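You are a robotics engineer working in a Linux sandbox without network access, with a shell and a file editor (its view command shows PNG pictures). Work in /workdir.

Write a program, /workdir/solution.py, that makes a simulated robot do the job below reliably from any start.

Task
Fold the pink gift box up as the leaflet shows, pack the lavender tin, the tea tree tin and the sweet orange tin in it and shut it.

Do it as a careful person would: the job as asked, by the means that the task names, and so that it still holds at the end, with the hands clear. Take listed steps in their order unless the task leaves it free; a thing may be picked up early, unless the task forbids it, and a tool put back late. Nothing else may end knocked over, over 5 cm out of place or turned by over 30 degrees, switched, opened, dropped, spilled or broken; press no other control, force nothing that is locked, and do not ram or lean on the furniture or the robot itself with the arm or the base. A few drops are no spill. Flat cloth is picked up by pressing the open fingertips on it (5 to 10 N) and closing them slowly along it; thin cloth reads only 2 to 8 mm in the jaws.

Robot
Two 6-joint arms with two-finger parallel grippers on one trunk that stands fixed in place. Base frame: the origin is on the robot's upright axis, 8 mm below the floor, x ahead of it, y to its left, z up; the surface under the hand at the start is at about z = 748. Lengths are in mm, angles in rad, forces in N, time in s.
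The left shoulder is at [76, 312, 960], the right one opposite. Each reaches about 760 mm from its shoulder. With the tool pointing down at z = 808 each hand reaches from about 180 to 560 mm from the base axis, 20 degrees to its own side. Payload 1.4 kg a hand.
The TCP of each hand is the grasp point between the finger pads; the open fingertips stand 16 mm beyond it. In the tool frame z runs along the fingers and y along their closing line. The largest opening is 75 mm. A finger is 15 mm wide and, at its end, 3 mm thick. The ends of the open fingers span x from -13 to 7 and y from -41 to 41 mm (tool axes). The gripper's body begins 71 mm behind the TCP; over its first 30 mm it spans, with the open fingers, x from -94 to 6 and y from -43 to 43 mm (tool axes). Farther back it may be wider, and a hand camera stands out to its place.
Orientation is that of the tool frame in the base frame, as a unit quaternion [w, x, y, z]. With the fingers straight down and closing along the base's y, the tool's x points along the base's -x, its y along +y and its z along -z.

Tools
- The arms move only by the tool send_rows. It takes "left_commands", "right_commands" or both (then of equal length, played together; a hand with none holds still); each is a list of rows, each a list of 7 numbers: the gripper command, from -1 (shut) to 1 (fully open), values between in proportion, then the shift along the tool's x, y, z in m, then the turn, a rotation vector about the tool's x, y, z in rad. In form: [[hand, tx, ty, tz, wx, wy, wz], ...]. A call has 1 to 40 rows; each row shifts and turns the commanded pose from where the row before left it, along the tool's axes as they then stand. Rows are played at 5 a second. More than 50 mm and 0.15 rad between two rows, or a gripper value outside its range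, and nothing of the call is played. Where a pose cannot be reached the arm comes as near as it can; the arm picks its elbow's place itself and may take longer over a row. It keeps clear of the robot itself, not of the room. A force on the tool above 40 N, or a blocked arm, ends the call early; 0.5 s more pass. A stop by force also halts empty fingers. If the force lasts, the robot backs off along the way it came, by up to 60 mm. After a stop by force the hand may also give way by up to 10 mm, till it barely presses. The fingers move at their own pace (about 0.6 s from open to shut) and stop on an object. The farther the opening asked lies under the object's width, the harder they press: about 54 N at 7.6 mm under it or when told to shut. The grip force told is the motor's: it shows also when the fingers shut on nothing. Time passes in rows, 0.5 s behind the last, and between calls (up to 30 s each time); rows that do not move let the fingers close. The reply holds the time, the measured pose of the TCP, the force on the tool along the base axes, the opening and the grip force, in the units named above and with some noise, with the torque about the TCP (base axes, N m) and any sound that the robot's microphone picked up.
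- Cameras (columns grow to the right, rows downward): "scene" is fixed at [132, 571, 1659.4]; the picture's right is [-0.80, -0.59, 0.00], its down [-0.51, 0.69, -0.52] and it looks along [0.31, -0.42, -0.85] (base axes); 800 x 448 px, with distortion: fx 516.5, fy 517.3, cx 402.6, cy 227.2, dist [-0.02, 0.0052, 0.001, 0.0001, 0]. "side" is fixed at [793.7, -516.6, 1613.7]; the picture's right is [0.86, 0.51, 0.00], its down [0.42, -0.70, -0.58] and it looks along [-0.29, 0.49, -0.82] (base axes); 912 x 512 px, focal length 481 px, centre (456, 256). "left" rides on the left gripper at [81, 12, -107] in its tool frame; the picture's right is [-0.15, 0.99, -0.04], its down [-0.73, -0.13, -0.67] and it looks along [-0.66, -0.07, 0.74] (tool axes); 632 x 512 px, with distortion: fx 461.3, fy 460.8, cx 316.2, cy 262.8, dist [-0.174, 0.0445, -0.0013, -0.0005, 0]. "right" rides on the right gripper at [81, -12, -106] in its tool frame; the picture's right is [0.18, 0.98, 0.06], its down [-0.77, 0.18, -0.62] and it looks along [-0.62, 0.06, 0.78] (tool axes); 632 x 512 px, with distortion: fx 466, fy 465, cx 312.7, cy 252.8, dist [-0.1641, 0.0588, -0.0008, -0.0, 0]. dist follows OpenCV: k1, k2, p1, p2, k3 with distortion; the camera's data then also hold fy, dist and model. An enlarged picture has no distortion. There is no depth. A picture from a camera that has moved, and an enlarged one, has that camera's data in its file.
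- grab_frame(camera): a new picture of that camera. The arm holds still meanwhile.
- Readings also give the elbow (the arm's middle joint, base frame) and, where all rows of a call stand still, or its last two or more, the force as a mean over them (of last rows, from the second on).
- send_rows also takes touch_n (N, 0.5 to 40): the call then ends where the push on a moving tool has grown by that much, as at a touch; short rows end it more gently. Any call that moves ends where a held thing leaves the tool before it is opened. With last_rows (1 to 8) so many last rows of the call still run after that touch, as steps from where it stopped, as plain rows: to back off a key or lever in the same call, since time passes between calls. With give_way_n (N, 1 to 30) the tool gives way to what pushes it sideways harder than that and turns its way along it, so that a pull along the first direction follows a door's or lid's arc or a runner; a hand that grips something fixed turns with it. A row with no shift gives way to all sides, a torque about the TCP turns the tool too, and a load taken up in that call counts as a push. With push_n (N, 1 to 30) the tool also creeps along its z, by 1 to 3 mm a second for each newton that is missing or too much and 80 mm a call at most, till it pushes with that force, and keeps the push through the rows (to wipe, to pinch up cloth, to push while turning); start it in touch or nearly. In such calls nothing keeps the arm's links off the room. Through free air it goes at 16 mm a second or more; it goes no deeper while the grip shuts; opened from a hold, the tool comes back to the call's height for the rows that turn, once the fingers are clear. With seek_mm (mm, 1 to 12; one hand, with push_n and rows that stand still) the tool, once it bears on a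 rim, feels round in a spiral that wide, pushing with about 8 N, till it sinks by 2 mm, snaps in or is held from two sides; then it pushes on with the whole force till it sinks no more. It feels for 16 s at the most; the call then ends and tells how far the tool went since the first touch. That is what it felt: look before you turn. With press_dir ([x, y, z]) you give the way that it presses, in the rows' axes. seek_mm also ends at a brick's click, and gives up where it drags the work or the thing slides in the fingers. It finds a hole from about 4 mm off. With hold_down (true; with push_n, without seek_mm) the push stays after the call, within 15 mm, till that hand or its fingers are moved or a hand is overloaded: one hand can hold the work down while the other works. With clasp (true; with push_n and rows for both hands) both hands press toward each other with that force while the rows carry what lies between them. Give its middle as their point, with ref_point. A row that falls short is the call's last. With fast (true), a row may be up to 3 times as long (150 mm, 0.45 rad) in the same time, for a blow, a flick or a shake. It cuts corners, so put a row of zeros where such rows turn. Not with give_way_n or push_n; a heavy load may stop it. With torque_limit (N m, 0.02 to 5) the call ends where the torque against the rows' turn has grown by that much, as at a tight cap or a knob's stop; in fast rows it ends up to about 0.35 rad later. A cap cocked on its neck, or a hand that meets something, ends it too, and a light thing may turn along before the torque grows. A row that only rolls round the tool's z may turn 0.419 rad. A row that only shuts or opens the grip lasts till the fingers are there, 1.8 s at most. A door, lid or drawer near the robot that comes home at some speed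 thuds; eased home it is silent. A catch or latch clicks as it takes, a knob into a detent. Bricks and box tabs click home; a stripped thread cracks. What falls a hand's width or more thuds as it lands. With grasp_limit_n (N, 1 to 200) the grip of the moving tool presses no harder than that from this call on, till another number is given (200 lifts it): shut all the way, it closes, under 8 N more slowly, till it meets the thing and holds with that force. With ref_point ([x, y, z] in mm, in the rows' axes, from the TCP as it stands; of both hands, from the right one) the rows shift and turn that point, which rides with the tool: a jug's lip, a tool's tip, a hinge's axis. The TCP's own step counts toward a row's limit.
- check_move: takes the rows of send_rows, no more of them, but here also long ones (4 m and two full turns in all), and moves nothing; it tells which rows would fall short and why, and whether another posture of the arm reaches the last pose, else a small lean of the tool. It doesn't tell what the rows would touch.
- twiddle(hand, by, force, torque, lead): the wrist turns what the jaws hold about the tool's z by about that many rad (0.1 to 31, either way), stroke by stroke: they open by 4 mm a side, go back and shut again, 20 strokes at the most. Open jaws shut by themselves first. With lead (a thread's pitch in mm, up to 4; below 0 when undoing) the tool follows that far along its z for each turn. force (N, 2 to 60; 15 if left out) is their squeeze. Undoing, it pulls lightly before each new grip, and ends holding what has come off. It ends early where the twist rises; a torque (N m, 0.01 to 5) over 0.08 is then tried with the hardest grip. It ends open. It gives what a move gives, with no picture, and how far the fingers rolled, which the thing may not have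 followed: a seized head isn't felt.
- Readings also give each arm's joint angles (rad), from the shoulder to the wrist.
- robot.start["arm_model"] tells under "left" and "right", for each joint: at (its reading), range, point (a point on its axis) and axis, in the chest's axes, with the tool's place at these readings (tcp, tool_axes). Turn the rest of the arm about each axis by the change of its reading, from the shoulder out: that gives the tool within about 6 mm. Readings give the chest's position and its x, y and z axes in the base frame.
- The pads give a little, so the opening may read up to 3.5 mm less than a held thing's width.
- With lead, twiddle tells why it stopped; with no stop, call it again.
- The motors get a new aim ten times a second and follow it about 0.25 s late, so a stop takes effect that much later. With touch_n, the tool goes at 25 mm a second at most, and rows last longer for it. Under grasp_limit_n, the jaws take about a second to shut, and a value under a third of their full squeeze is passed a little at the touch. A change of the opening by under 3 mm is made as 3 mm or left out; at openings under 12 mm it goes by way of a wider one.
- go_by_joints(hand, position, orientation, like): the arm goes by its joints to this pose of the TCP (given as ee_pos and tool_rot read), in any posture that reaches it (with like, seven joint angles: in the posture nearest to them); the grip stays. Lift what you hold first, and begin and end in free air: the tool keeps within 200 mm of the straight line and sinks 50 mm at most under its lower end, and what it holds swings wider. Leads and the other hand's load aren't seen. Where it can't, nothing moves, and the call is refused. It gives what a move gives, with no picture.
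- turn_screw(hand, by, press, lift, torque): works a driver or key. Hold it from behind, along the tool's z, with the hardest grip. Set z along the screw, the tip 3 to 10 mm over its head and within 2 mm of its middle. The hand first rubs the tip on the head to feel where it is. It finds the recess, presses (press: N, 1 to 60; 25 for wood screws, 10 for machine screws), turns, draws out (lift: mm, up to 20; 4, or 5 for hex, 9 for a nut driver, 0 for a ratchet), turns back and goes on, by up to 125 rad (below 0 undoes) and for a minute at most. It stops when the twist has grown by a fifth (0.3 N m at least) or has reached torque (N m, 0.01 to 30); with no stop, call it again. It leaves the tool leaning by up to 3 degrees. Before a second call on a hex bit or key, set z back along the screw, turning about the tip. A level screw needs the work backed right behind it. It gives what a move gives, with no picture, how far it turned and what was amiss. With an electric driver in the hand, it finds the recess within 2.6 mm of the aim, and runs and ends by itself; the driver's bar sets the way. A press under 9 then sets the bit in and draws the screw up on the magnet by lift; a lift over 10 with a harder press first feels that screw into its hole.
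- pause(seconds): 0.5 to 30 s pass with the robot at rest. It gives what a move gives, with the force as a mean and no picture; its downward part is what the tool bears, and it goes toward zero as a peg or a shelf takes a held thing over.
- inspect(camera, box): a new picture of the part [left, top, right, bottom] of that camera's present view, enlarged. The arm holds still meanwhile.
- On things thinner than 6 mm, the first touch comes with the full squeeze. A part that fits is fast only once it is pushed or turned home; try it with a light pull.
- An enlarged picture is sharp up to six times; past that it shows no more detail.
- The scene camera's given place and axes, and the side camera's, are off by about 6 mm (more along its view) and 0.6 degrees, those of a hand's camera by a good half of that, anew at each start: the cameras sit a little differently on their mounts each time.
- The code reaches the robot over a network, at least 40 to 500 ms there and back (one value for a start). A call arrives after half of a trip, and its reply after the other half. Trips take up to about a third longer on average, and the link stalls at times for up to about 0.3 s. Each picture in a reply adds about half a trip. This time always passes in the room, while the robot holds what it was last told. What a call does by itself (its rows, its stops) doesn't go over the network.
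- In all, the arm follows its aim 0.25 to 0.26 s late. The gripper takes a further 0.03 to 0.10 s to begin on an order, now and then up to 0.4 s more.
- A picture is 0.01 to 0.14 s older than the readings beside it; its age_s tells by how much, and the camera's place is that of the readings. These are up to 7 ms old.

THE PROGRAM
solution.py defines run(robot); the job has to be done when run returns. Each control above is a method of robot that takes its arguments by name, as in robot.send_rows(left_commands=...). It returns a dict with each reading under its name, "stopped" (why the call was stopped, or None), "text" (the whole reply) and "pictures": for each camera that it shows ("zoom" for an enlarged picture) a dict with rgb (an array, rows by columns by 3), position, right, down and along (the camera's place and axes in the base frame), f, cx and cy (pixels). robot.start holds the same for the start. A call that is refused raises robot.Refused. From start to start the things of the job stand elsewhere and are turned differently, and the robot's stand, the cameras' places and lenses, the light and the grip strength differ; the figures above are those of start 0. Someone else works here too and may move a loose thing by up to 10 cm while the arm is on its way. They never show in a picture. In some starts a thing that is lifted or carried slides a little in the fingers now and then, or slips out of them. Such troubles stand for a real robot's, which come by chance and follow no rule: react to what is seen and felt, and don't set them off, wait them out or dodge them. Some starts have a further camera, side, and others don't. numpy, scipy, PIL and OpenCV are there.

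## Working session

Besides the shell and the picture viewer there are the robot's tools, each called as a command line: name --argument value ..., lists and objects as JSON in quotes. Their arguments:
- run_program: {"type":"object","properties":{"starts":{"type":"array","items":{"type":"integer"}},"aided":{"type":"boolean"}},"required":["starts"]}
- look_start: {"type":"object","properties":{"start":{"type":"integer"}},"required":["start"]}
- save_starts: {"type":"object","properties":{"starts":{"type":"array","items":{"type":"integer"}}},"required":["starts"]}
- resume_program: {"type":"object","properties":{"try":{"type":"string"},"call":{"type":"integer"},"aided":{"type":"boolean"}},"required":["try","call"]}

Start 0 reads:
time_s: 0.0
left_ee_pos: [253.1, 478.8, 1011.9]
left_tool_rot: [0.0, -0.003, 1.0, 0.01]
left_force: [0.6, -0.1, -0.9]
left_ft_torque: [-0.01, 0.0, -0.02]
left_opening: 74.9
left_grasp_force: 0.1
left_joint angles: [-0.639, 0.091, 0.0, 1.604, 1.436, 1.587, -0.632]
left_elbow: [94.8, 326.0, 1223.0]
right_ee_pos: [315.7, -115.2, 960.9]
right_tool_rot: [0.008, -0.002, 1.0, 0.0]
right_force: [0.8, 0.1, 0.6]
right_ft_torque: [-0.03, 0.0, 0.02]
right_opening: 74.9
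right_grasp_force: 0.0
right_joint angles: [0.557, 0.293, 0.0, 1.56, 1.272, 1.58, 0.553]
right_elbow: [141.9, -248.9, 1213.2]
chest position: [0.0, 0.1, 960.1]
chest axes: [[1.0, 0.0005, 0.0], [-0.0005, 1.0, 0.0], [0.0, 0.0, 1.0]]
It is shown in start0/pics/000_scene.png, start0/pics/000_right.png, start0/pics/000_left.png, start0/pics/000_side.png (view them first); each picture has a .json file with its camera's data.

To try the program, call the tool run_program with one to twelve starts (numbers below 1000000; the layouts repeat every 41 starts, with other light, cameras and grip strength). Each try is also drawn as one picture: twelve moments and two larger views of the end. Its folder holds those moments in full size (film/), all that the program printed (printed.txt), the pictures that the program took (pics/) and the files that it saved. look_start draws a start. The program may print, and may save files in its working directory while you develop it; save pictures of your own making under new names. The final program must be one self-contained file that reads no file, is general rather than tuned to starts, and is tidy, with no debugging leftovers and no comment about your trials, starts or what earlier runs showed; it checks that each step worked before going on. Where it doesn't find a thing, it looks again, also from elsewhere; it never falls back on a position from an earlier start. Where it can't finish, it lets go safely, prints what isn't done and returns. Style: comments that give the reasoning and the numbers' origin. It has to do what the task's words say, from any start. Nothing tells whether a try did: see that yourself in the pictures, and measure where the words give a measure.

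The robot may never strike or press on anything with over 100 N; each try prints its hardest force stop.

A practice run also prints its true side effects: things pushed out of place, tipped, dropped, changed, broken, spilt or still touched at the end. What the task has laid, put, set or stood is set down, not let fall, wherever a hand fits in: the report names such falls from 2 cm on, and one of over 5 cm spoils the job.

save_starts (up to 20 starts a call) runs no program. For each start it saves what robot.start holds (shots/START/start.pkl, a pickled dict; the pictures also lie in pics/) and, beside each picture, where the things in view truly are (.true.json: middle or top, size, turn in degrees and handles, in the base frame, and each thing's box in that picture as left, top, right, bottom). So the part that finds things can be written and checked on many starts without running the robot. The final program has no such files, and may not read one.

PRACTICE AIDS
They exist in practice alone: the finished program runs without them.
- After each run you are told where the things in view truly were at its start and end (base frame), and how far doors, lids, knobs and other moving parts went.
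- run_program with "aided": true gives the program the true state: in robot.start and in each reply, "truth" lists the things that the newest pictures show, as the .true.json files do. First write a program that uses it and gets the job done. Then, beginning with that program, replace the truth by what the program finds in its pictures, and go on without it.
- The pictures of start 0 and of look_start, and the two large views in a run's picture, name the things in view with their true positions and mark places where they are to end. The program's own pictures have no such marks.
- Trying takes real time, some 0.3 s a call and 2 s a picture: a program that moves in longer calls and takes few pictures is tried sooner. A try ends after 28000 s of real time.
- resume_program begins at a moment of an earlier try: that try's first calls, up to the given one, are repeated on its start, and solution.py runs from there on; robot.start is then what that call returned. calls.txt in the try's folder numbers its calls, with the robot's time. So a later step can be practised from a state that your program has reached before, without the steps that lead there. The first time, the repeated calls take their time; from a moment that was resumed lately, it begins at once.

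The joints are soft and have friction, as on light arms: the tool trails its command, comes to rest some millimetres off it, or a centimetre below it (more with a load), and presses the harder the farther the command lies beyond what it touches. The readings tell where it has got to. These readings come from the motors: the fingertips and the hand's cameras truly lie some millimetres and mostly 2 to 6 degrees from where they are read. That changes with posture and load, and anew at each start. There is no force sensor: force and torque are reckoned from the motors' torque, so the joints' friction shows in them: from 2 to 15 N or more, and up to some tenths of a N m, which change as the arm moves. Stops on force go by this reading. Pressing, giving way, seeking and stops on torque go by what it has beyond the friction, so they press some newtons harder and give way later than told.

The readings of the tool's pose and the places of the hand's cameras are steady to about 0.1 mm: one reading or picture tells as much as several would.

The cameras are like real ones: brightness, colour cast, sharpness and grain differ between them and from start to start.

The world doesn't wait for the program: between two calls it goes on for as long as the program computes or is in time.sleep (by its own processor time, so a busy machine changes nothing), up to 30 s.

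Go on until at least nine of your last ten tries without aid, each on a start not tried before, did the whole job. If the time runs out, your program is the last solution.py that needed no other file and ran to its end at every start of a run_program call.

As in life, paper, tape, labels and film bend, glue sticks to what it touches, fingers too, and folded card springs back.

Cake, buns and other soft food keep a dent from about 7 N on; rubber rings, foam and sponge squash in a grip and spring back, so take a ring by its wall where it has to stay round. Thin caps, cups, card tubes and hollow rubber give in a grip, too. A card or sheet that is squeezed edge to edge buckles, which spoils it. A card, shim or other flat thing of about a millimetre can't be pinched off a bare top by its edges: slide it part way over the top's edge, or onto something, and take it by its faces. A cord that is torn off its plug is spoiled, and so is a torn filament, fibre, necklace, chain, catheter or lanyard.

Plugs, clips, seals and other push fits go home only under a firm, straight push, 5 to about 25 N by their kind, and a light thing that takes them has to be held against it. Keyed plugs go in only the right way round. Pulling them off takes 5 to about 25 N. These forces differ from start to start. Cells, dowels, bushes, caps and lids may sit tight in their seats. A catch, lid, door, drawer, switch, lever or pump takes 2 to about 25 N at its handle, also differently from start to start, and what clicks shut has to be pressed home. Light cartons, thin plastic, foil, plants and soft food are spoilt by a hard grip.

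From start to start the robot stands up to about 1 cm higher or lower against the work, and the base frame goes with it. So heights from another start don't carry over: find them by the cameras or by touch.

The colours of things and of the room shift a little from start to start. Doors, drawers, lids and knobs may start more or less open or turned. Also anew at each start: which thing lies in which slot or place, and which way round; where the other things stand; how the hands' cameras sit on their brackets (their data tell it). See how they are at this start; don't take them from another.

```bash
cd /workdir && ls -laR . | head -50 && for f in start0/pics/*.json; do echo $f; cat $f; echo; done; nproc; free -g; python3 -c "import cv2, scipy, numpy; print(cv2.__version__, scipy.__version__, numpy.__version__)"
```

```text
.:
total 16
drwxr-xr-x  4 agent agent 4096 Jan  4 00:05 .
drwxr-xr-x 22 root  root  4096 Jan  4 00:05 ..
drwxr-xr-x  2 agent agent 4096 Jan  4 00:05 pics
drwxr-xr-x  3 agent agent 4096 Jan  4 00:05 start0

./pics:
total 8
drwxr-xr-x 2 agent agent 4096 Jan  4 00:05 .
drwxr-xr-x 4 agent agent 4096 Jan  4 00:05 ..

./start0:
total 12
drwxr-xr-x 3 agent agent 4096 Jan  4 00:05 .
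drwxr-xr-x 4 agent agent 4096 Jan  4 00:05 ..
drwxr-xr-x 2 agent agent 4096 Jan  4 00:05 pics

./start0/pics:
total 2088
drwxr-xr-x 2 agent agent   4096 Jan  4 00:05 .
drwxr-xr-x 3 agent agent   4096 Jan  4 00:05 ..
-rw-r--r-- 1 agent agent    276 Jan  1  1970 000_left.json
-rw-r--r-- 1 agent agent 435587 Jan  1  1970 000_left.png
-rw-r--r-- 1 agent agent    275 Jan  1  1970 000_right.json
-rw-r--r-- 1 agent agent 426401 Jan  1  1970 000_right.png
-rw-r--r-- 1 agent agent    271 Jan  1  1970 000_scene.json
-rw-r--r-- 1 agent agent 532473 Jan  1  1970 000_scene.png
-rw-r--r-- 1 agent agent    193 Jan  1  1970 000_side.json
-rw-r--r-- 1 agent agent 712047 Jan  1  1970 000_side.png
start0/pics/000_left.json
{"position": [171.0, 489.1, 1119.5], "right": [0.1421, 0.9883, 0.0547], "down": [0.7328, -0.1423, 0.6655], "along": [0.6655, -0.0545, -0.7444], "f": 461.3, "cx": 316.2, "cy": 262.8, "fy": 460.8, "dist": [-0.174, 0.0445, -0.0013, -0.0005, 0], "model": "radial", "age_s": 0.045}
start0/pics/000_right.json
{"position": [232.5, -127.1, 1066.5], "right": [-0.1787, 0.9818, -0.0643], "down": [0.7563, 0.1789, 0.6293], "along": [0.6294, 0.0638, -0.7745], "f": 466.0, "cx": 312.7, "cy": 252.8, "fy": 465.0, "dist": [-0.1641, 0.0588, -0.0008, -0.0, 0], "model": "radial", "age_s": 0.027}
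start0/pics/000_scene.json
{"position": [132.0, 571.0, 1659.4], "right": [-0.8045, -0.5939, 0.0], "down": [-0.5064, 0.6859, -0.5225], "along": [0.3103, -0.4204, -0.8526], "f": 516.5, "cx": 402.6, "cy": 227.2, "fy": 517.3, "dist": [-0.02, 0.0052, 0.001, 0.0001, 0], "model": "radial", "age_s": 0.03}
start0/pics/000_side.json
{"position": [793.7, -516.6, 1613.7], "right": [0.8602, 0.51, 0.0], "down": [0.4171, -0.7035, -0.5755], "along": [-0.2935, 0.495, -0.8178], "f": 480.8, "cx": 456.0, "cy": 256.0, "age_s": 0.039}
2
               total        used        free      shared  buff/cache   available
Mem:               3           0           3           0           0           3
Swap:              0           0           0
4.12.0 1.16.1 2.3.5
```

View /workdir/start0/pics/000_scene.png

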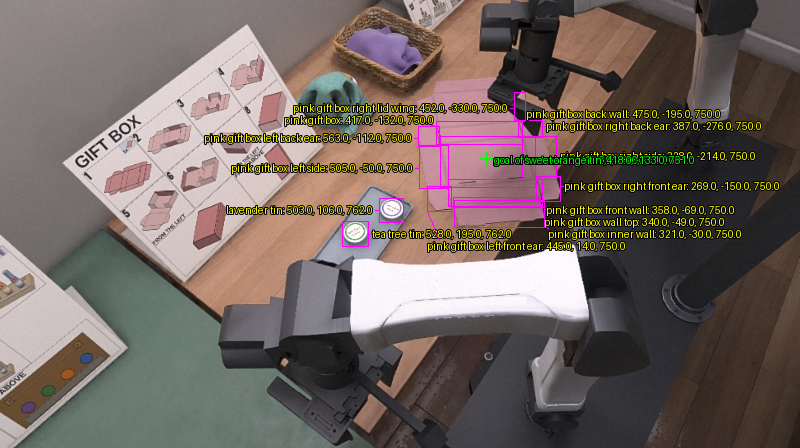

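View /workdir/start0/pics/000_right.png

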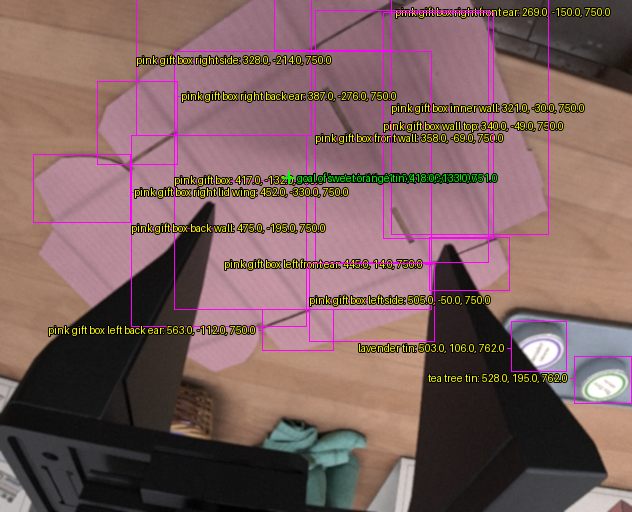

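View /workdir/start0/pics/000_left.png

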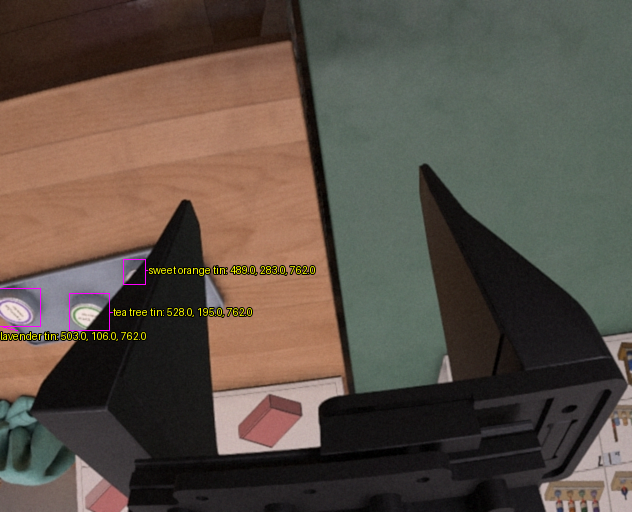

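View /workdir/start0/pics/000_side.png

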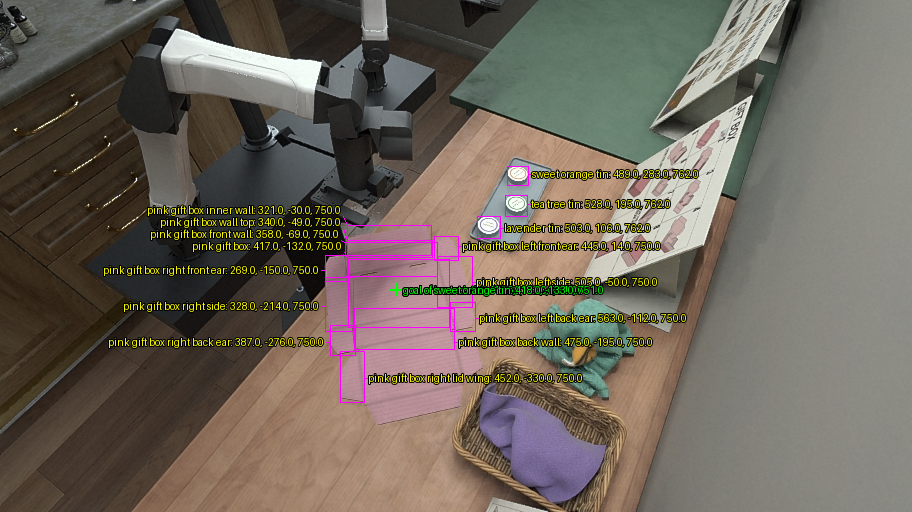

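```bash
cd /workdir && cat > solution.py <<'EOF'
import numpy as np, json
from PIL import Image
def run(robot):
    s = robot.start
    print({k:v for k,v in s.items() if k not in('pictures',)})
    for name,cam,box in [('leaf','scene',[55,15,315,290]),('l1','scene',[65,110,205,215]),('l2','scene',[165,40,300,140]),('l3','scene',[110,160,245,270]),('l4','scene',[195,80,315,200]),('blank','scene',[400,60,600,245]),('blank2','side',[300,205,510,440]),('leafs','side',[580,85,770,300])]:
        r = robot.inspect(camera=cam, box=box)
        p = r['pictures']['zoom']
        print(name, p['rgb'].shape, {k:v for k,v in p.items() if k!='rgb'}, r['text'])
        Image.fromarray(p['rgb']).save(name+'.png')
EOF
```

```text
(no output)
```

run_program --starts '[0]' --aided true

```text
start 0: the program ran to its end; ended at 3 s after 8 calls; force stops 0; side effects: none; picture: runs/001_start0/film.png
truly, at the start (base frame, mm): pink gift box middle [417.0, -132.0, 750.0], turned -137.0 degrees; lavender tin middle [503.0, 106.0, 762.0], turned -173.0 degrees; pink gift box inside top [418.0, -133.0, 751.0], turned -137.0 degrees; tea tree tin middle [528.0, 195.0, 762.0], turned -112.0 degrees; sweet orange tin middle [489.0, 283.0, 762.0], turned -107.0 degrees; pink gift box right front ear middle [269.0, -150.0, 750.0], turned to -0.0 degrees (shut 90.0, open 0.0); pink gift box front wall middle [358.0, -69.0, 750.0], turned to -0.0 degrees (shut 90.0, open 0.0); pink gift box wall top middle [340.0, -49.0, 750.0], turned to -0.0 degrees (shut 90.0, open 0.0); pink gift box right side middle [328.0, -214.0, 750.0], turned to 0.0 degrees (shut 90.0, open 0.0); pink gift box inner wall middle [321.0, -30.0, 750.0], turned to -0.0 degrees (shut 90.0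, open 0.0); pink gift box right back ear middle [387.0, -276.0, 750.0], turned to 0.0 degrees (shut 90.0, open 0.0); pink gift box back wall middle [475.0, -195.0, 750.0], turned to -0.0 degrees (shut 90.0, open 0.0); pink gift box left front ear middle [445.0, 14.0, 750.0], turned to -0.0 degrees (shut 90.0, open 0.0); pink gift box left side middle [505.0, -50.0, 750.0], turned to 0.0 degrees (shut 90.0, open 0.0); pink gift box left back ear middle [563.0, -112.0, 750.0], turned to 0.0 degrees (shut 90.0, open 0.0); pink gift box right lid wing middle [452.0, -330.0, 750.0], turned to 0.0 degrees (shut 90.0, open 0.0)
truly, at the end (base frame, mm): pink gift box middle [417.0, -132.0, 750.0], turned -137.0 degrees; lavender tin middle [503.0, 106.0, 762.0], turned -173.0 degrees; pink gift box inside top [418.0, -133.0, 751.0], turned -137.0 degrees; tea tree tin middle [528.0, 195.0, 762.0], turned -112.0 degrees; sweet orange tin middle [489.0, 283.0, 762.0], turned -107.0 degrees; pink gift box right front ear middle [269.0, -150.0, 750.0], turned to -0.0 degrees (shut 90.0, open 0.0); pink gift box front wall middle [358.0, -69.0, 750.0], turned to -0.0 degrees (shut 90.0, open 0.0); pink gift box wall top middle [340.0, -49.0, 750.0], turned to -0.0 degrees (shut 90.0, open 0.0); pink gift box right side middle [328.0, -214.0, 750.0], turned to 0.0 degrees (shut 90.0, open 0.0); pink gift box inner wall middle [321.0, -30.0, 750.0], turned to -0.0 degrees (shut 90.0, open 0.0); pink gift box right back ear middle [387.0, -276.0, 750.0], turned to 0.0 degrees (shut 90.0, open 0.0); pink gift box back wall middle [475.0, -195.0, 750.0], turned to -0.0 degrees (shut 90.0, open 0.0); pink gift box left front ear middle [445.0, 14.0, 750.0], turned to -0.0 degrees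 (shut 90.0, open 0.0); pink gift box left side middle [505.0, -50.0, 750.0], turned to 0.0 degrees (shut 90.0, open 0.0); pink gift box left back ear middle [563.0, -112.0, 750.0], turned to 0.0 degrees (shut 90.0, open 0.0); pink gift box right lid wing middle [452.0, -330.0, 750.0], turned to 0.0 degrees (shut 90.0, open 0.0)
truly, parts that move: pink gift box right front ear turns from 90 (shut) to 0 (open) degrees: -0 at the start, -0 to -0 on the way, -0 at the end; pink gift box front wall turns from 90 (shut) to 0 (open) degrees: -0 at the start, -0 to -0 on the way, -0 at the end; pink gift box wall top turns from 90 (shut) to 0 (open) degrees: -0 at the start, -0 to -0 on the way, -0 at the end; pink gift box right side turns from 90 (shut) to 0 (open) degrees: 0 at the start, 0 to 0 on the way, 0 at the end; pink gift box inner wall turns from 90 (shut) to 0 (open) degrees: -0 at the start, -0 to -0 on the way, -0 at the end; pink gift box right back ear turns from 90 (shut) to 0 (open) degrees: 0 at the start, 0 to 0 on the way, 0 at the end; pink gift box back wall turns from 90 (shut) to 0 (open) degrees: -0 at the start, -0 to -0 on the way, -0 at the end; pink gift box left front ear turns from 90 (shut) to 0 (open) degrees: -0 at the start, -0 to -0 on the way, -0 at the end
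-115.3, 0.8], 'tool_axes': [[-0.9999, -0.0038, -0.0166], [-0.0038, 1.0, 0.0008], [0.0165, 0.0009, -0.9999]]}}}
leaf (448, 800, 3) {'position': array([ 132. ,  571. , 1659.4]), 'right': array([-0.8045, -0.5939,  0.    ]), 'down': array([-0.5064,  0.6859, -0.5225]), 'along': array([ 0.3103, -0.4204, -0.8526]), 'f': 833.3, 'cx': 665.7, 'cy': 346.3, 'age_s': 0.03} 1.61 times; it has an f, cx and cy of its own
l1 (448, 800, 3) {'position': array([ 132. ,  571. , 1659.4]), 'right': array([-0.8045, -0.5939,  0.    ]), 'down': array([-0.5064,  0.6859, -0.5225]), 'along': array([ 0.3103, -0.4204, -0.8526]), 'f': 2181.4, 'cx': 1538.1, 'cy': 499.8, 'age_s': 0.022} 4.22 times; it has an f, cx and cy of its own
l2 (448, 800, 3) {'position': array([ 132. ,  571. , 1659.4]), 'right': array([-0.8045, -0.5939,  0.    ]), 'down': array([-0.5064,  0.6859, -0.5225]), 'along': array([ 0.3103, -0.4204, -0.8526]), 'f': 2286.4, 'cx': 1157.0, 'cy': 834.1, 'age_s': 0.048} 4.43 times; it has an f, cx and cy of its own
l3 (448, 800, 3) {'position': array([ 132. ,  571. , 1659.4]), 'right': array([-0.8045, -0.5939,  0.    ]), 'down': array([-0.5064,  0.6859, -0.5225]), 'along': array([ 0.3103, -0.4204, -0.8526]), 'f': 2093.4, 'cx': 1316.8, 'cy': 274.2, 'age_s': 0.04} 4.05 times; it has an f, cx and cy of its own
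l4 (448, 800, 3) {'position': array([ 132. ,  571. , 1659.4]), 'right': array([-0.8045, -0.5939,  0.    ]), 'down': array([-0.5064,  0.6859, -0.5225]), 'along': array([ 0.3103, -0.4204, -0.8526]), 'f': 1917.4, 'cx': 950.0, 'cy': 548.7, 'age_s': 0.033} 3.71 times; it has an f, cx and cy of its own
blank (448, 800, 3) {'position': array([ 132. ,  571. , 1659.4]), 'right': array([-0.8045, -0.5939,  0.    ]), 'down': array([-0.5064,  0.6859, -0.5225]), 'along': array([ 0.3103, -0.4204, -0.8526]), 'f': 1245.8, 'cx': 163.7, 'cy': 405.1, 'age_s': 0.049} 2.41 times; it has an f, cx and cy of its own
blank2 (512, 912, 3) {'position': array([ 793.7, -516.6, 1613.7]), 'right': array([0.8602, 0.51  , 0.    ]), 'down': array([ 0.4171, -0.7035, -0.5755]), 'along': array([-0.2935,  0.495 , -0.8178]), 'f': 1047.5, 'cx': 567.1, 'cy': 111.1, 'age_s': 0.041} 2.18 times; it has an f, cx and cy of its own
leafs (512, 912, 3) {'position': array([ 793.7, -516.6, 1613.7]), 'right': array([0.8602, 0.51  , 0.    ]), 'down': array([ 0.4171, -0.7035, -0.5755]), 'along': array([-0.2935,  0.495 , -0.8178]), 'f': 1144.9, 'cx': -65.5, 'cy': 407.2, 'age_s': 0.05} 2.38 times; it has an f, cx and cy of its own
```

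save_starts --starts '[0,1,2,3,4,5,6,7,8,9,10,11,12,13,14,15,16,17,18,19]'

```text
shots/0: start.pkl, pics/000_scene.true.json, pics/000_right.true.json, pics/000_left.true.json, pics/000_side.true.json
shots/1: start.pkl, pics/000_scene.true.json, pics/000_right.true.json, pics/000_left.true.json, pics/000_side.true.json
shots/2: start.pkl, pics/000_scene.true.json, pics/000_right.true.json, pics/000_left.true.json, pics/000_side.true.json
shots/3: start.pkl, pics/000_scene.true.json, pics/000_right.true.json, pics/000_left.true.json, pics/000_side.true.json
shots/4: start.pkl, pics/000_scene.true.json, pics/000_right.true.json, pics/000_left.true.json, pics/000_side.true.json
shots/5: start.pkl, pics/000_scene.true.json, pics/000_right.true.json, pics/000_left.true.json, pics/000_side.true.json
shots/6: start.pkl, pics/000_scene.true.json, pics/000_right.true.json, pics/000_left.true.json, pics/000_side.true.json
shots/7: start.pkl, pics/000_scene.true.json, pics/000_right.true.json, pics/000_left.true.json, pics/000_side.true.json
shots/8: start.pkl, pics/000_scene.true.json, pics/000_right.true.json, pics/000_left.true.json, pics/000_side.true.json
shots/9: start.pkl, pics/000_scene.true.json, pics/000_right.true.json, pics/000_left.true.json, pics/000_side.true.json
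shots/10: start.pkl, pics/000_scene.true.json, pics/000_right.true.json, pics/000_left.true.json, pics/000_side.true.json
shots/11: start.pkl, pics/000_scene.true.json, pics/000_right.true.json, pics/000_left.true.json, pics/000_side.true.json
shots/12: start.pkl, pics/000_scene.true.json, pics/000_right.true.json, pics/000_left.true.json, pics/000_side.true.json
shots/13: start.pkl, pics/000_scene.true.json, pics/000_right.true.json, pics/000_left.true.json, pics/000_side.true.json
shots/14: start.pkl, pics/000_scene.true.json, pics/000_right.true.json, pics/000_left.true.json, pics/000_side.true.json
shots/15: start.pkl, pics/000_scene.true.json, pics/000_right.true.json, pics/000_left.true.json, pics/000_side.true.json
shots/16: start.pkl, pics/000_scene.true.json, pics/000_right.true.json, pics/000_left.true.json, pics/000_side.true.json
shots/17: start.pkl, pics/000_scene.true.json, pics/000_right.true.json, pics/000_left.true.json, pics/000_side.true.json
shots/18: start.pkl, pics/000_scene.true.json, pics/000_right.true.json, pics/000_left.true.json, pics/000_side.true.json
shots/19: start.pkl, pics/000_scene.true.json, pics/000_right.true.json, pics/000_left.true.json, pics/000_side.true.json
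```

```bash
cd /workdir && ls -R runs/001_start0 | head -60; cat runs/001_start0/printed.txt | head -c 9000; cat runs/001_start0/calls.txt
```

```text
runs/001_start0:
blank.png
blank2.png
calls.txt
film
film.png
l1.png
l2.png
l3.png
l4.png
leaf.png
leafs.png
pics
printed.txt
solution.py

runs/001_start0/film:
00_0s.png
01_0s.png
02_0s.png
03_0s.png
04_0s.png
05_0s.png
06_3s.png
07_3s.png
08_3s.png
09_3s.png
10_3s.png
11_3s.png

runs/001_start0/pics:
000_left.json
000_left.png
000_right.json
000_right.png
000_scene.json
000_scene.png
000_side.json
000_side.png
001_zoom.json
001_zoom.png
002_zoom.json
002_zoom.png
003_zoom.json
003_zoom.png
004_zoom.json
004_zoom.png
005_zoom.json
005_zoom.png
006_zoom.json
006_zoom.png
007_zoom.json
007_zoom.png
008_zoom.json
008_zoom.png
{'stopped': None, 'text': 'time_s: 0.0\nleft_ee_pos: [253.1, 478.8, 1011.9]\nleft_tool_rot: [0.0, -0.003, 1.0, 0.01]\nleft_force: [0.6, -0.1, -0.9]\nleft_ft_torque: [-0.01, 0.0, -0.02]\nleft_opening: 74.9\nleft_grasp_force: 0.1\nleft_joint angles: [-0.639, 0.091, 0.0, 1.604, 1.436, 1.587, -0.632]\nleft_elbow: [94.8, 326.0, 1223.0]\nright_ee_pos: [315.7, -115.2, 960.9]\nright_tool_rot: [0.008, -0.002, 1.0, 0.0]\nright_force: [0.8, 0.1, 0.6]\nright_ft_torque: [-0.03, 0.0, 0.02]\nright_opening: 74.9\nright_grasp_force: 0.0\nright_joint angles: [0.557, 0.293, 0.0, 1.56, 1.272, 1.58, 0.553]\nright_elbow: [141.9, -248.9, 1213.2]\nchest position: [0.0, 0.1, 960.1]\nchest axes: [[1.0, 0.0005, 0.0], [-0.0005, 1.0, 0.0], [0.0, 0.0, 1.0]]', 'time_s': 0.0, 'left_ee_pos': [253.1, 478.8, 1011.9], 'left_tool_rot': [0.0, -0.003, 1.0, 0.01], 'left_force': [0.6, -0.1, -0.9], 'left_ft_torque': [-0.01, 0.0, -0.02], 'left_opening': 74.9, 'left_grasp_force': 0.1, 'left_joint angles': [-0.639, 0.091, 0.0, 1.604, 1.436, 1.587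, -0.632], 'left_elbow': [94.8, 326.0, 1223.0], 'right_ee_pos': [315.7, -115.2, 960.9], 'right_tool_rot': [0.008, -0.002, 1.0, 0.0], 'right_force': [0.8, 0.1, 0.6], 'right_ft_torque': [-0.03, 0.0, 0.02], 'right_opening': 74.9, 'right_grasp_force': 0.0, 'right_joint angles': [0.557, 0.293, 0.0, 1.56, 1.272, 1.58, 0.553], 'right_elbow': [141.9, -248.9, 1213.2], 'chest position': [0.0, 0.1, 960.1], 'chest axes': [[1.0, 0.0005, 0.0], [-0.0005, 1.0, 0.0], [0.0, 0.0, 1.0]], 'truth': [{'name': 'pink gift box', 'centre': [417.0, -132.0, 750.0], 'size': [193.0, 123.0, 3.0], 'yaw': -137.0, 'tilt': 0, 'foot_top_z': [748.0, 751.0]}, {'name': 'lavender tin', 'centre': [503.0, 106.0, 762.0], 'size': [50.0, 50.0, 17.0], 'yaw': -173.0, 'tilt': 0, 'foot_top_z': [753.0, 770.0]}, {'name': 'pink gift box inside', 'top': [418.0, -133.0, 751.0], 'size': [166.0, 86.0], 'yaw': -137.0}, {'name': 'tea tree tin', 'centre': [528.0, 195.0, 762.0], 'size': [50.0, 50.0, 17.0], 'yaw': -112.0, 'tilt': 0, 'foot_top_z': [753.0, 770.0]}, {'name': 'sweet orange tin', 'centre': [489.0, 283.0, 762.0], 'size': [50.0, 50.0, 17.0], 'yaw': -107.0, 'tilt': 0, 'foot_top_z': [753.0, 770.0]}, {'name': 'pink gift box right front ear', 'centre': [269.0, -150.0, 750.0], 'handles': [[257.0, -131.0, 750.0]], 'moves': 'turns', 'axis': [0.73, 0.68, 0.0], 'pivot': [288.0, -172.0, 750.0], 'now': -0.0, 'shut_open': [90.0, 0.0]}, {'name': 'pink gift box front wall', 'centre': [358.0, -69.0, 750.0], 'moves': 'turns', 'axis': [0.73, 0.68, 0.0], 'pivot': [375.0, -87.0, 750.0], 'now': -0.0, 'shut_open': [90.0, 0.0]}, {'name': 'pink gift box wall top', 'centre': [340.0, -49.0, 750.0], 'moves': 'turns', 'axis': [0.73, 0.68, 0.0], 'pivot': [342.0, -52.0, 750.0], 'now': -0.0, 'shut_open': [90.0, 0.0]}, {'name': 'pink gift box right side',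 'centre': [328.0, -214.0, 750.0], 'moves': 'turns', 'axis': [-0.68, 0.73, 0.0], 'pivot': [346.0, -198.0, 750.0], 'now': 0.0, 'shut_open': [90.0, 0.0]}, {'name': 'pink gift box inner wall', 'centre': [321.0, -30.0, 750.0], 'handles': [[311.0, -18.0, 750.0]], 'moves': 'turns', 'axis': [0.73, 0.68, 0.0], 'pivot': [337.0, -47.0, 750.0], 'now': -0.0, 'shut_open': [90.0, 0.0]}, {'name': 'pink gift box right back ear', 'centre': [387.0, -276.0, 750.0], 'handles': [[404.0, -289.0, 750.0]], 'moves': 'turns', 'axis': [-0.73, -0.68, 0.0], 'pivot': [368.0, -257.0, 750.0], 'now': 0.0, 'shut_open': [90.0, 0.0]}, {'name': 'pink gift box back wall', 'centre': [475.0, -195.0, 750.0], 'moves': 'turns', 'axis': [-0.73, -0.68, 0.0], 'pivot': [459.0, -177.0, 750.0], 'now': -0.0, 'shut_open': [90.0, 0.0]}, {'name': 'pink gift box left front ear', 'centre': [445.0, 14.0, 750.0], 'handles': [[423.0, 24.0, 750.0]], 'moves': 'turns', 'axis': [0.73, 0.68, 0.0], 'pivot': [466.0, -7.0, 750.0], 'now': -0.0, 'shut_open': [90.0, 0.0]}, {'name': 'pink gift box left side', 'centre': [505.0, -50.0, 750.0], 'moves': 'turns', 'axis': [0.68, -0.73, 0.0], 'pivot': [487.0, -66.0, 750.0], 'now': 0.0, 'shut_open': [90.0, 0.0]}, {'name': 'pink gift box left back ear', 'centre': [563.0, -112.0, 750.0], 'handles': [[570.0, -134.0, 750.0]], 'moves': 'turns', 'axis': [-0.73, -0.68, 0.0], 'pivot': [545.0, -92.0, 750.0], 'now': 0.0, 'shut_open': [90.0, 0.0]}, {'name': 'pink gift box right lid wing', 'centre': [452.0, -330.0, 750.0], 'handles': [[449.0, -349.0, 750.0]], 'moves': 'turns', 'axis': [-0.68, 0.73, 0.0], 'pivot': [463.0, -316.0, 750.0], 'now': 0.0, 'shut_open': [90.0, 0.0]}], 'arm_model': {'left': {'at': [-0.63792, 0.09093, 0.0, 1.60326, 1.43623, 1.58598, -0.63251], 'range': [[-2.58309, 3.01942], [-1.53589,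 2.05949], [0.0, 0.0], [0.03491, 3.05433], [-1.53589, 1.53589], [0.03491, 3.10669], [-2.05949, 2.05949]], 'point': [[60.0, 300.0, -40.9], [76.1, 311.9, 0.0], [76.1, 311.9, 0.0], [95.4, 326.2, 262.9], [296.6, 475.4, 292.3], [329.0, 499.4, 218.7], [297.2, 476.5, 183.0]], 'axis': [[0.0, 0.0, -1.0], [-0.5956, 0.8033, 0.0], [0.0, 0.0, 0.0], [-0.5956, 0.8033, 0.0], [-0.5956, 0.8033, 0.0], [0.8033, 0.5955, 0.011], [0.0002, -0.0187, 0.9998]], 'slides': [False, False, False, False, False, False, False], 'tcp': [253.2, 478.8, 52.0], 'tool_axes': [[-1.0, -0.0055, 0.0001], [-0.0055, 0.9998, 0.0187], [-0.0002, 0.0187, -0.9998]]}, 'right': {'at': [0.55676, 0.29391, 0.0, 1.56015, 1.27287, 1.57882, 0.55292], 'range': [[-2.58309, 3.01942], [-1.53589, 2.05949], [0.0, 0.0], [0.03491, 3.05433], [-1.53589, 1.53589], [0.03491, 3.10669], [-2.05949, 2.05949]], 'point': [[60.0, -300.0, -40.9], [77.0, -289.4, 0.0], [77.0, -289.4, 0.0], [141.9, -249.0, 252.7], [355.9, -115.8, 241.8], [390.3, -94.4, 168.4], [357.4, -115.3, 132.5]], 'axis': [[0.0, 0.0, 1.0], [-0.5284, 0.849, 0.0], [0.0, 0.0, 0.0], [-0.5284, 0.849, 0.0], [-0.5284, 0.849, 0.0], [-0.8489, -0.5284, -0.0145], [0.0165, 0.0009, -0.9999]], 'slides': [False, False, False, False, False, False, False], 'tcp': [315.5, -115.3, 0.8], 'tool_axes': [[-0.9999, -0.0038, -0.0166], [-0.0038, 1.0, 0.0008], [0.0165, 0.0009, -0.9999]]}}}
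leaf (448, 800, 3) {'position': array([ 132. ,  571. , 1659.4]), 'right': array([-0.8045, -0.5939,  0.    ]), 'down': array([-0.5064,  0.6859, -0.5225]), 'along': array([ 0.3103, -0.4204, -0.8526]), 'f': 833.3, 'cx': 665.7, 'cy': 346.3, 'age_s': 0.03} 1.61 times; it has an f, cx and cy of its own
l1 (448, 800, 3) {'position': array([ 132. ,  571. , 1659.4]), 'right': array([-0.8045, -0.5939,  0.    ]), 'down': array([-0.5064,  0.6859, -0.5225]), 'along': array([ 0.3103, -0.4204, -0.8526]), 'f': 2181.4, 'cx': 1538.1, 'cy': 499.8, 'age_s': 0.022} 4.22 times; it has an f, cx and cy of its own
l2 (448, 800, 3) {'position': array([ 132. ,  571. , 1659.4]), 'right': array([-0.8045, -0.5939,  0.    ]), 'down': array([-0.5064,  0.6859, -0.5225]), 'along': array([ 0.3103, -0.4204, -0.8526]), 'f': 2286.4, 'cx': 1157.0, 'cy': 834.1, 'age_s': 0.048} 4.43 times; it has an f, cx and cy of its own
l3 (448, 800, 3) {'position': array([ 132. ,  571. , 1659.4]), 'right': array([-0.8045, -0.5939,  0.    ]), 'down': array([-0.5064,  0.6859, -0.5225]), 'along': array([ 0.3103, -0.4204, -0.8526]), 'f': 2093.4, 'cx': 1316.8, 'cy': 274.2, 'age_s': 0.04} 4.05 times; it has an f, cx and cy of its own
l4 (448, 800, 3) {'position': array([ 132. ,  571. , 1659.4]), 'right': array([-0.8045, -0.5939,  0.    ]), 'down': array([-0.5064,  0.6859, -0.5225]), 'along': array([ 0.3103, -0.4204, -0.8526]), 'f': 1917.4, 'cx': 950.0, 'cy': 548.7, 'age_s': 0.033} 3.71 times; it has an f, cx and cy of its own
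blank (448, 800, 3) {'position': array([ 132. ,  571. , 1659.4]), 'right': array([-0.8045, -0.5939,  0.    ]), 'down': array([-0.5064,  0.6859, -0.5225]), 'along': array([ 0.3103, -0.4204, -0.8526]), 'f': 1245.8, 'cx': 163.7, 'cy': 405.1, 'age_s': 0.049} 2.41 times; it has an f, cx and cy of its own
blank2 (512, 912, 3) {'position': array([ 793.7, -516.6, 1613.7]), 'right': array([0.8602, 0.51  , 0.    ]), 'down': array([ 0.4171, -0.7035, -0.5755]), 'along': array([-0.2935,  0.495 , -0.8178]), 'f': 1047.5, 'cx': 567.1, 'cy': 111.1, 'age_s': 0.041} 2.18 times; it has an f, cx and cy of its own
leafs (512, 912, 3) {'position': array([ 793.7, -516.6, 1613.7]), 'right': array([0.8602, 0.51  , 0.    ]), 'down': array([ 0.4171, -0.7035, -0.5755]), 'along': array([-0.2935,  0.495 , -0.8178]), 'f': 1144.9, 'cx': -65.5, 'cy': 407.2, 'age_s': 0.05} 2.38 times; it has an f, cx and cy of its own
1 0.1 s inspect
2 0.5 s inspect
3 0.8 s inspect
4 1.2 s inspect
5 1.5 s inspect
6 1.9 s inspect
7 2.2 s inspect
8 2.6 s inspect
```

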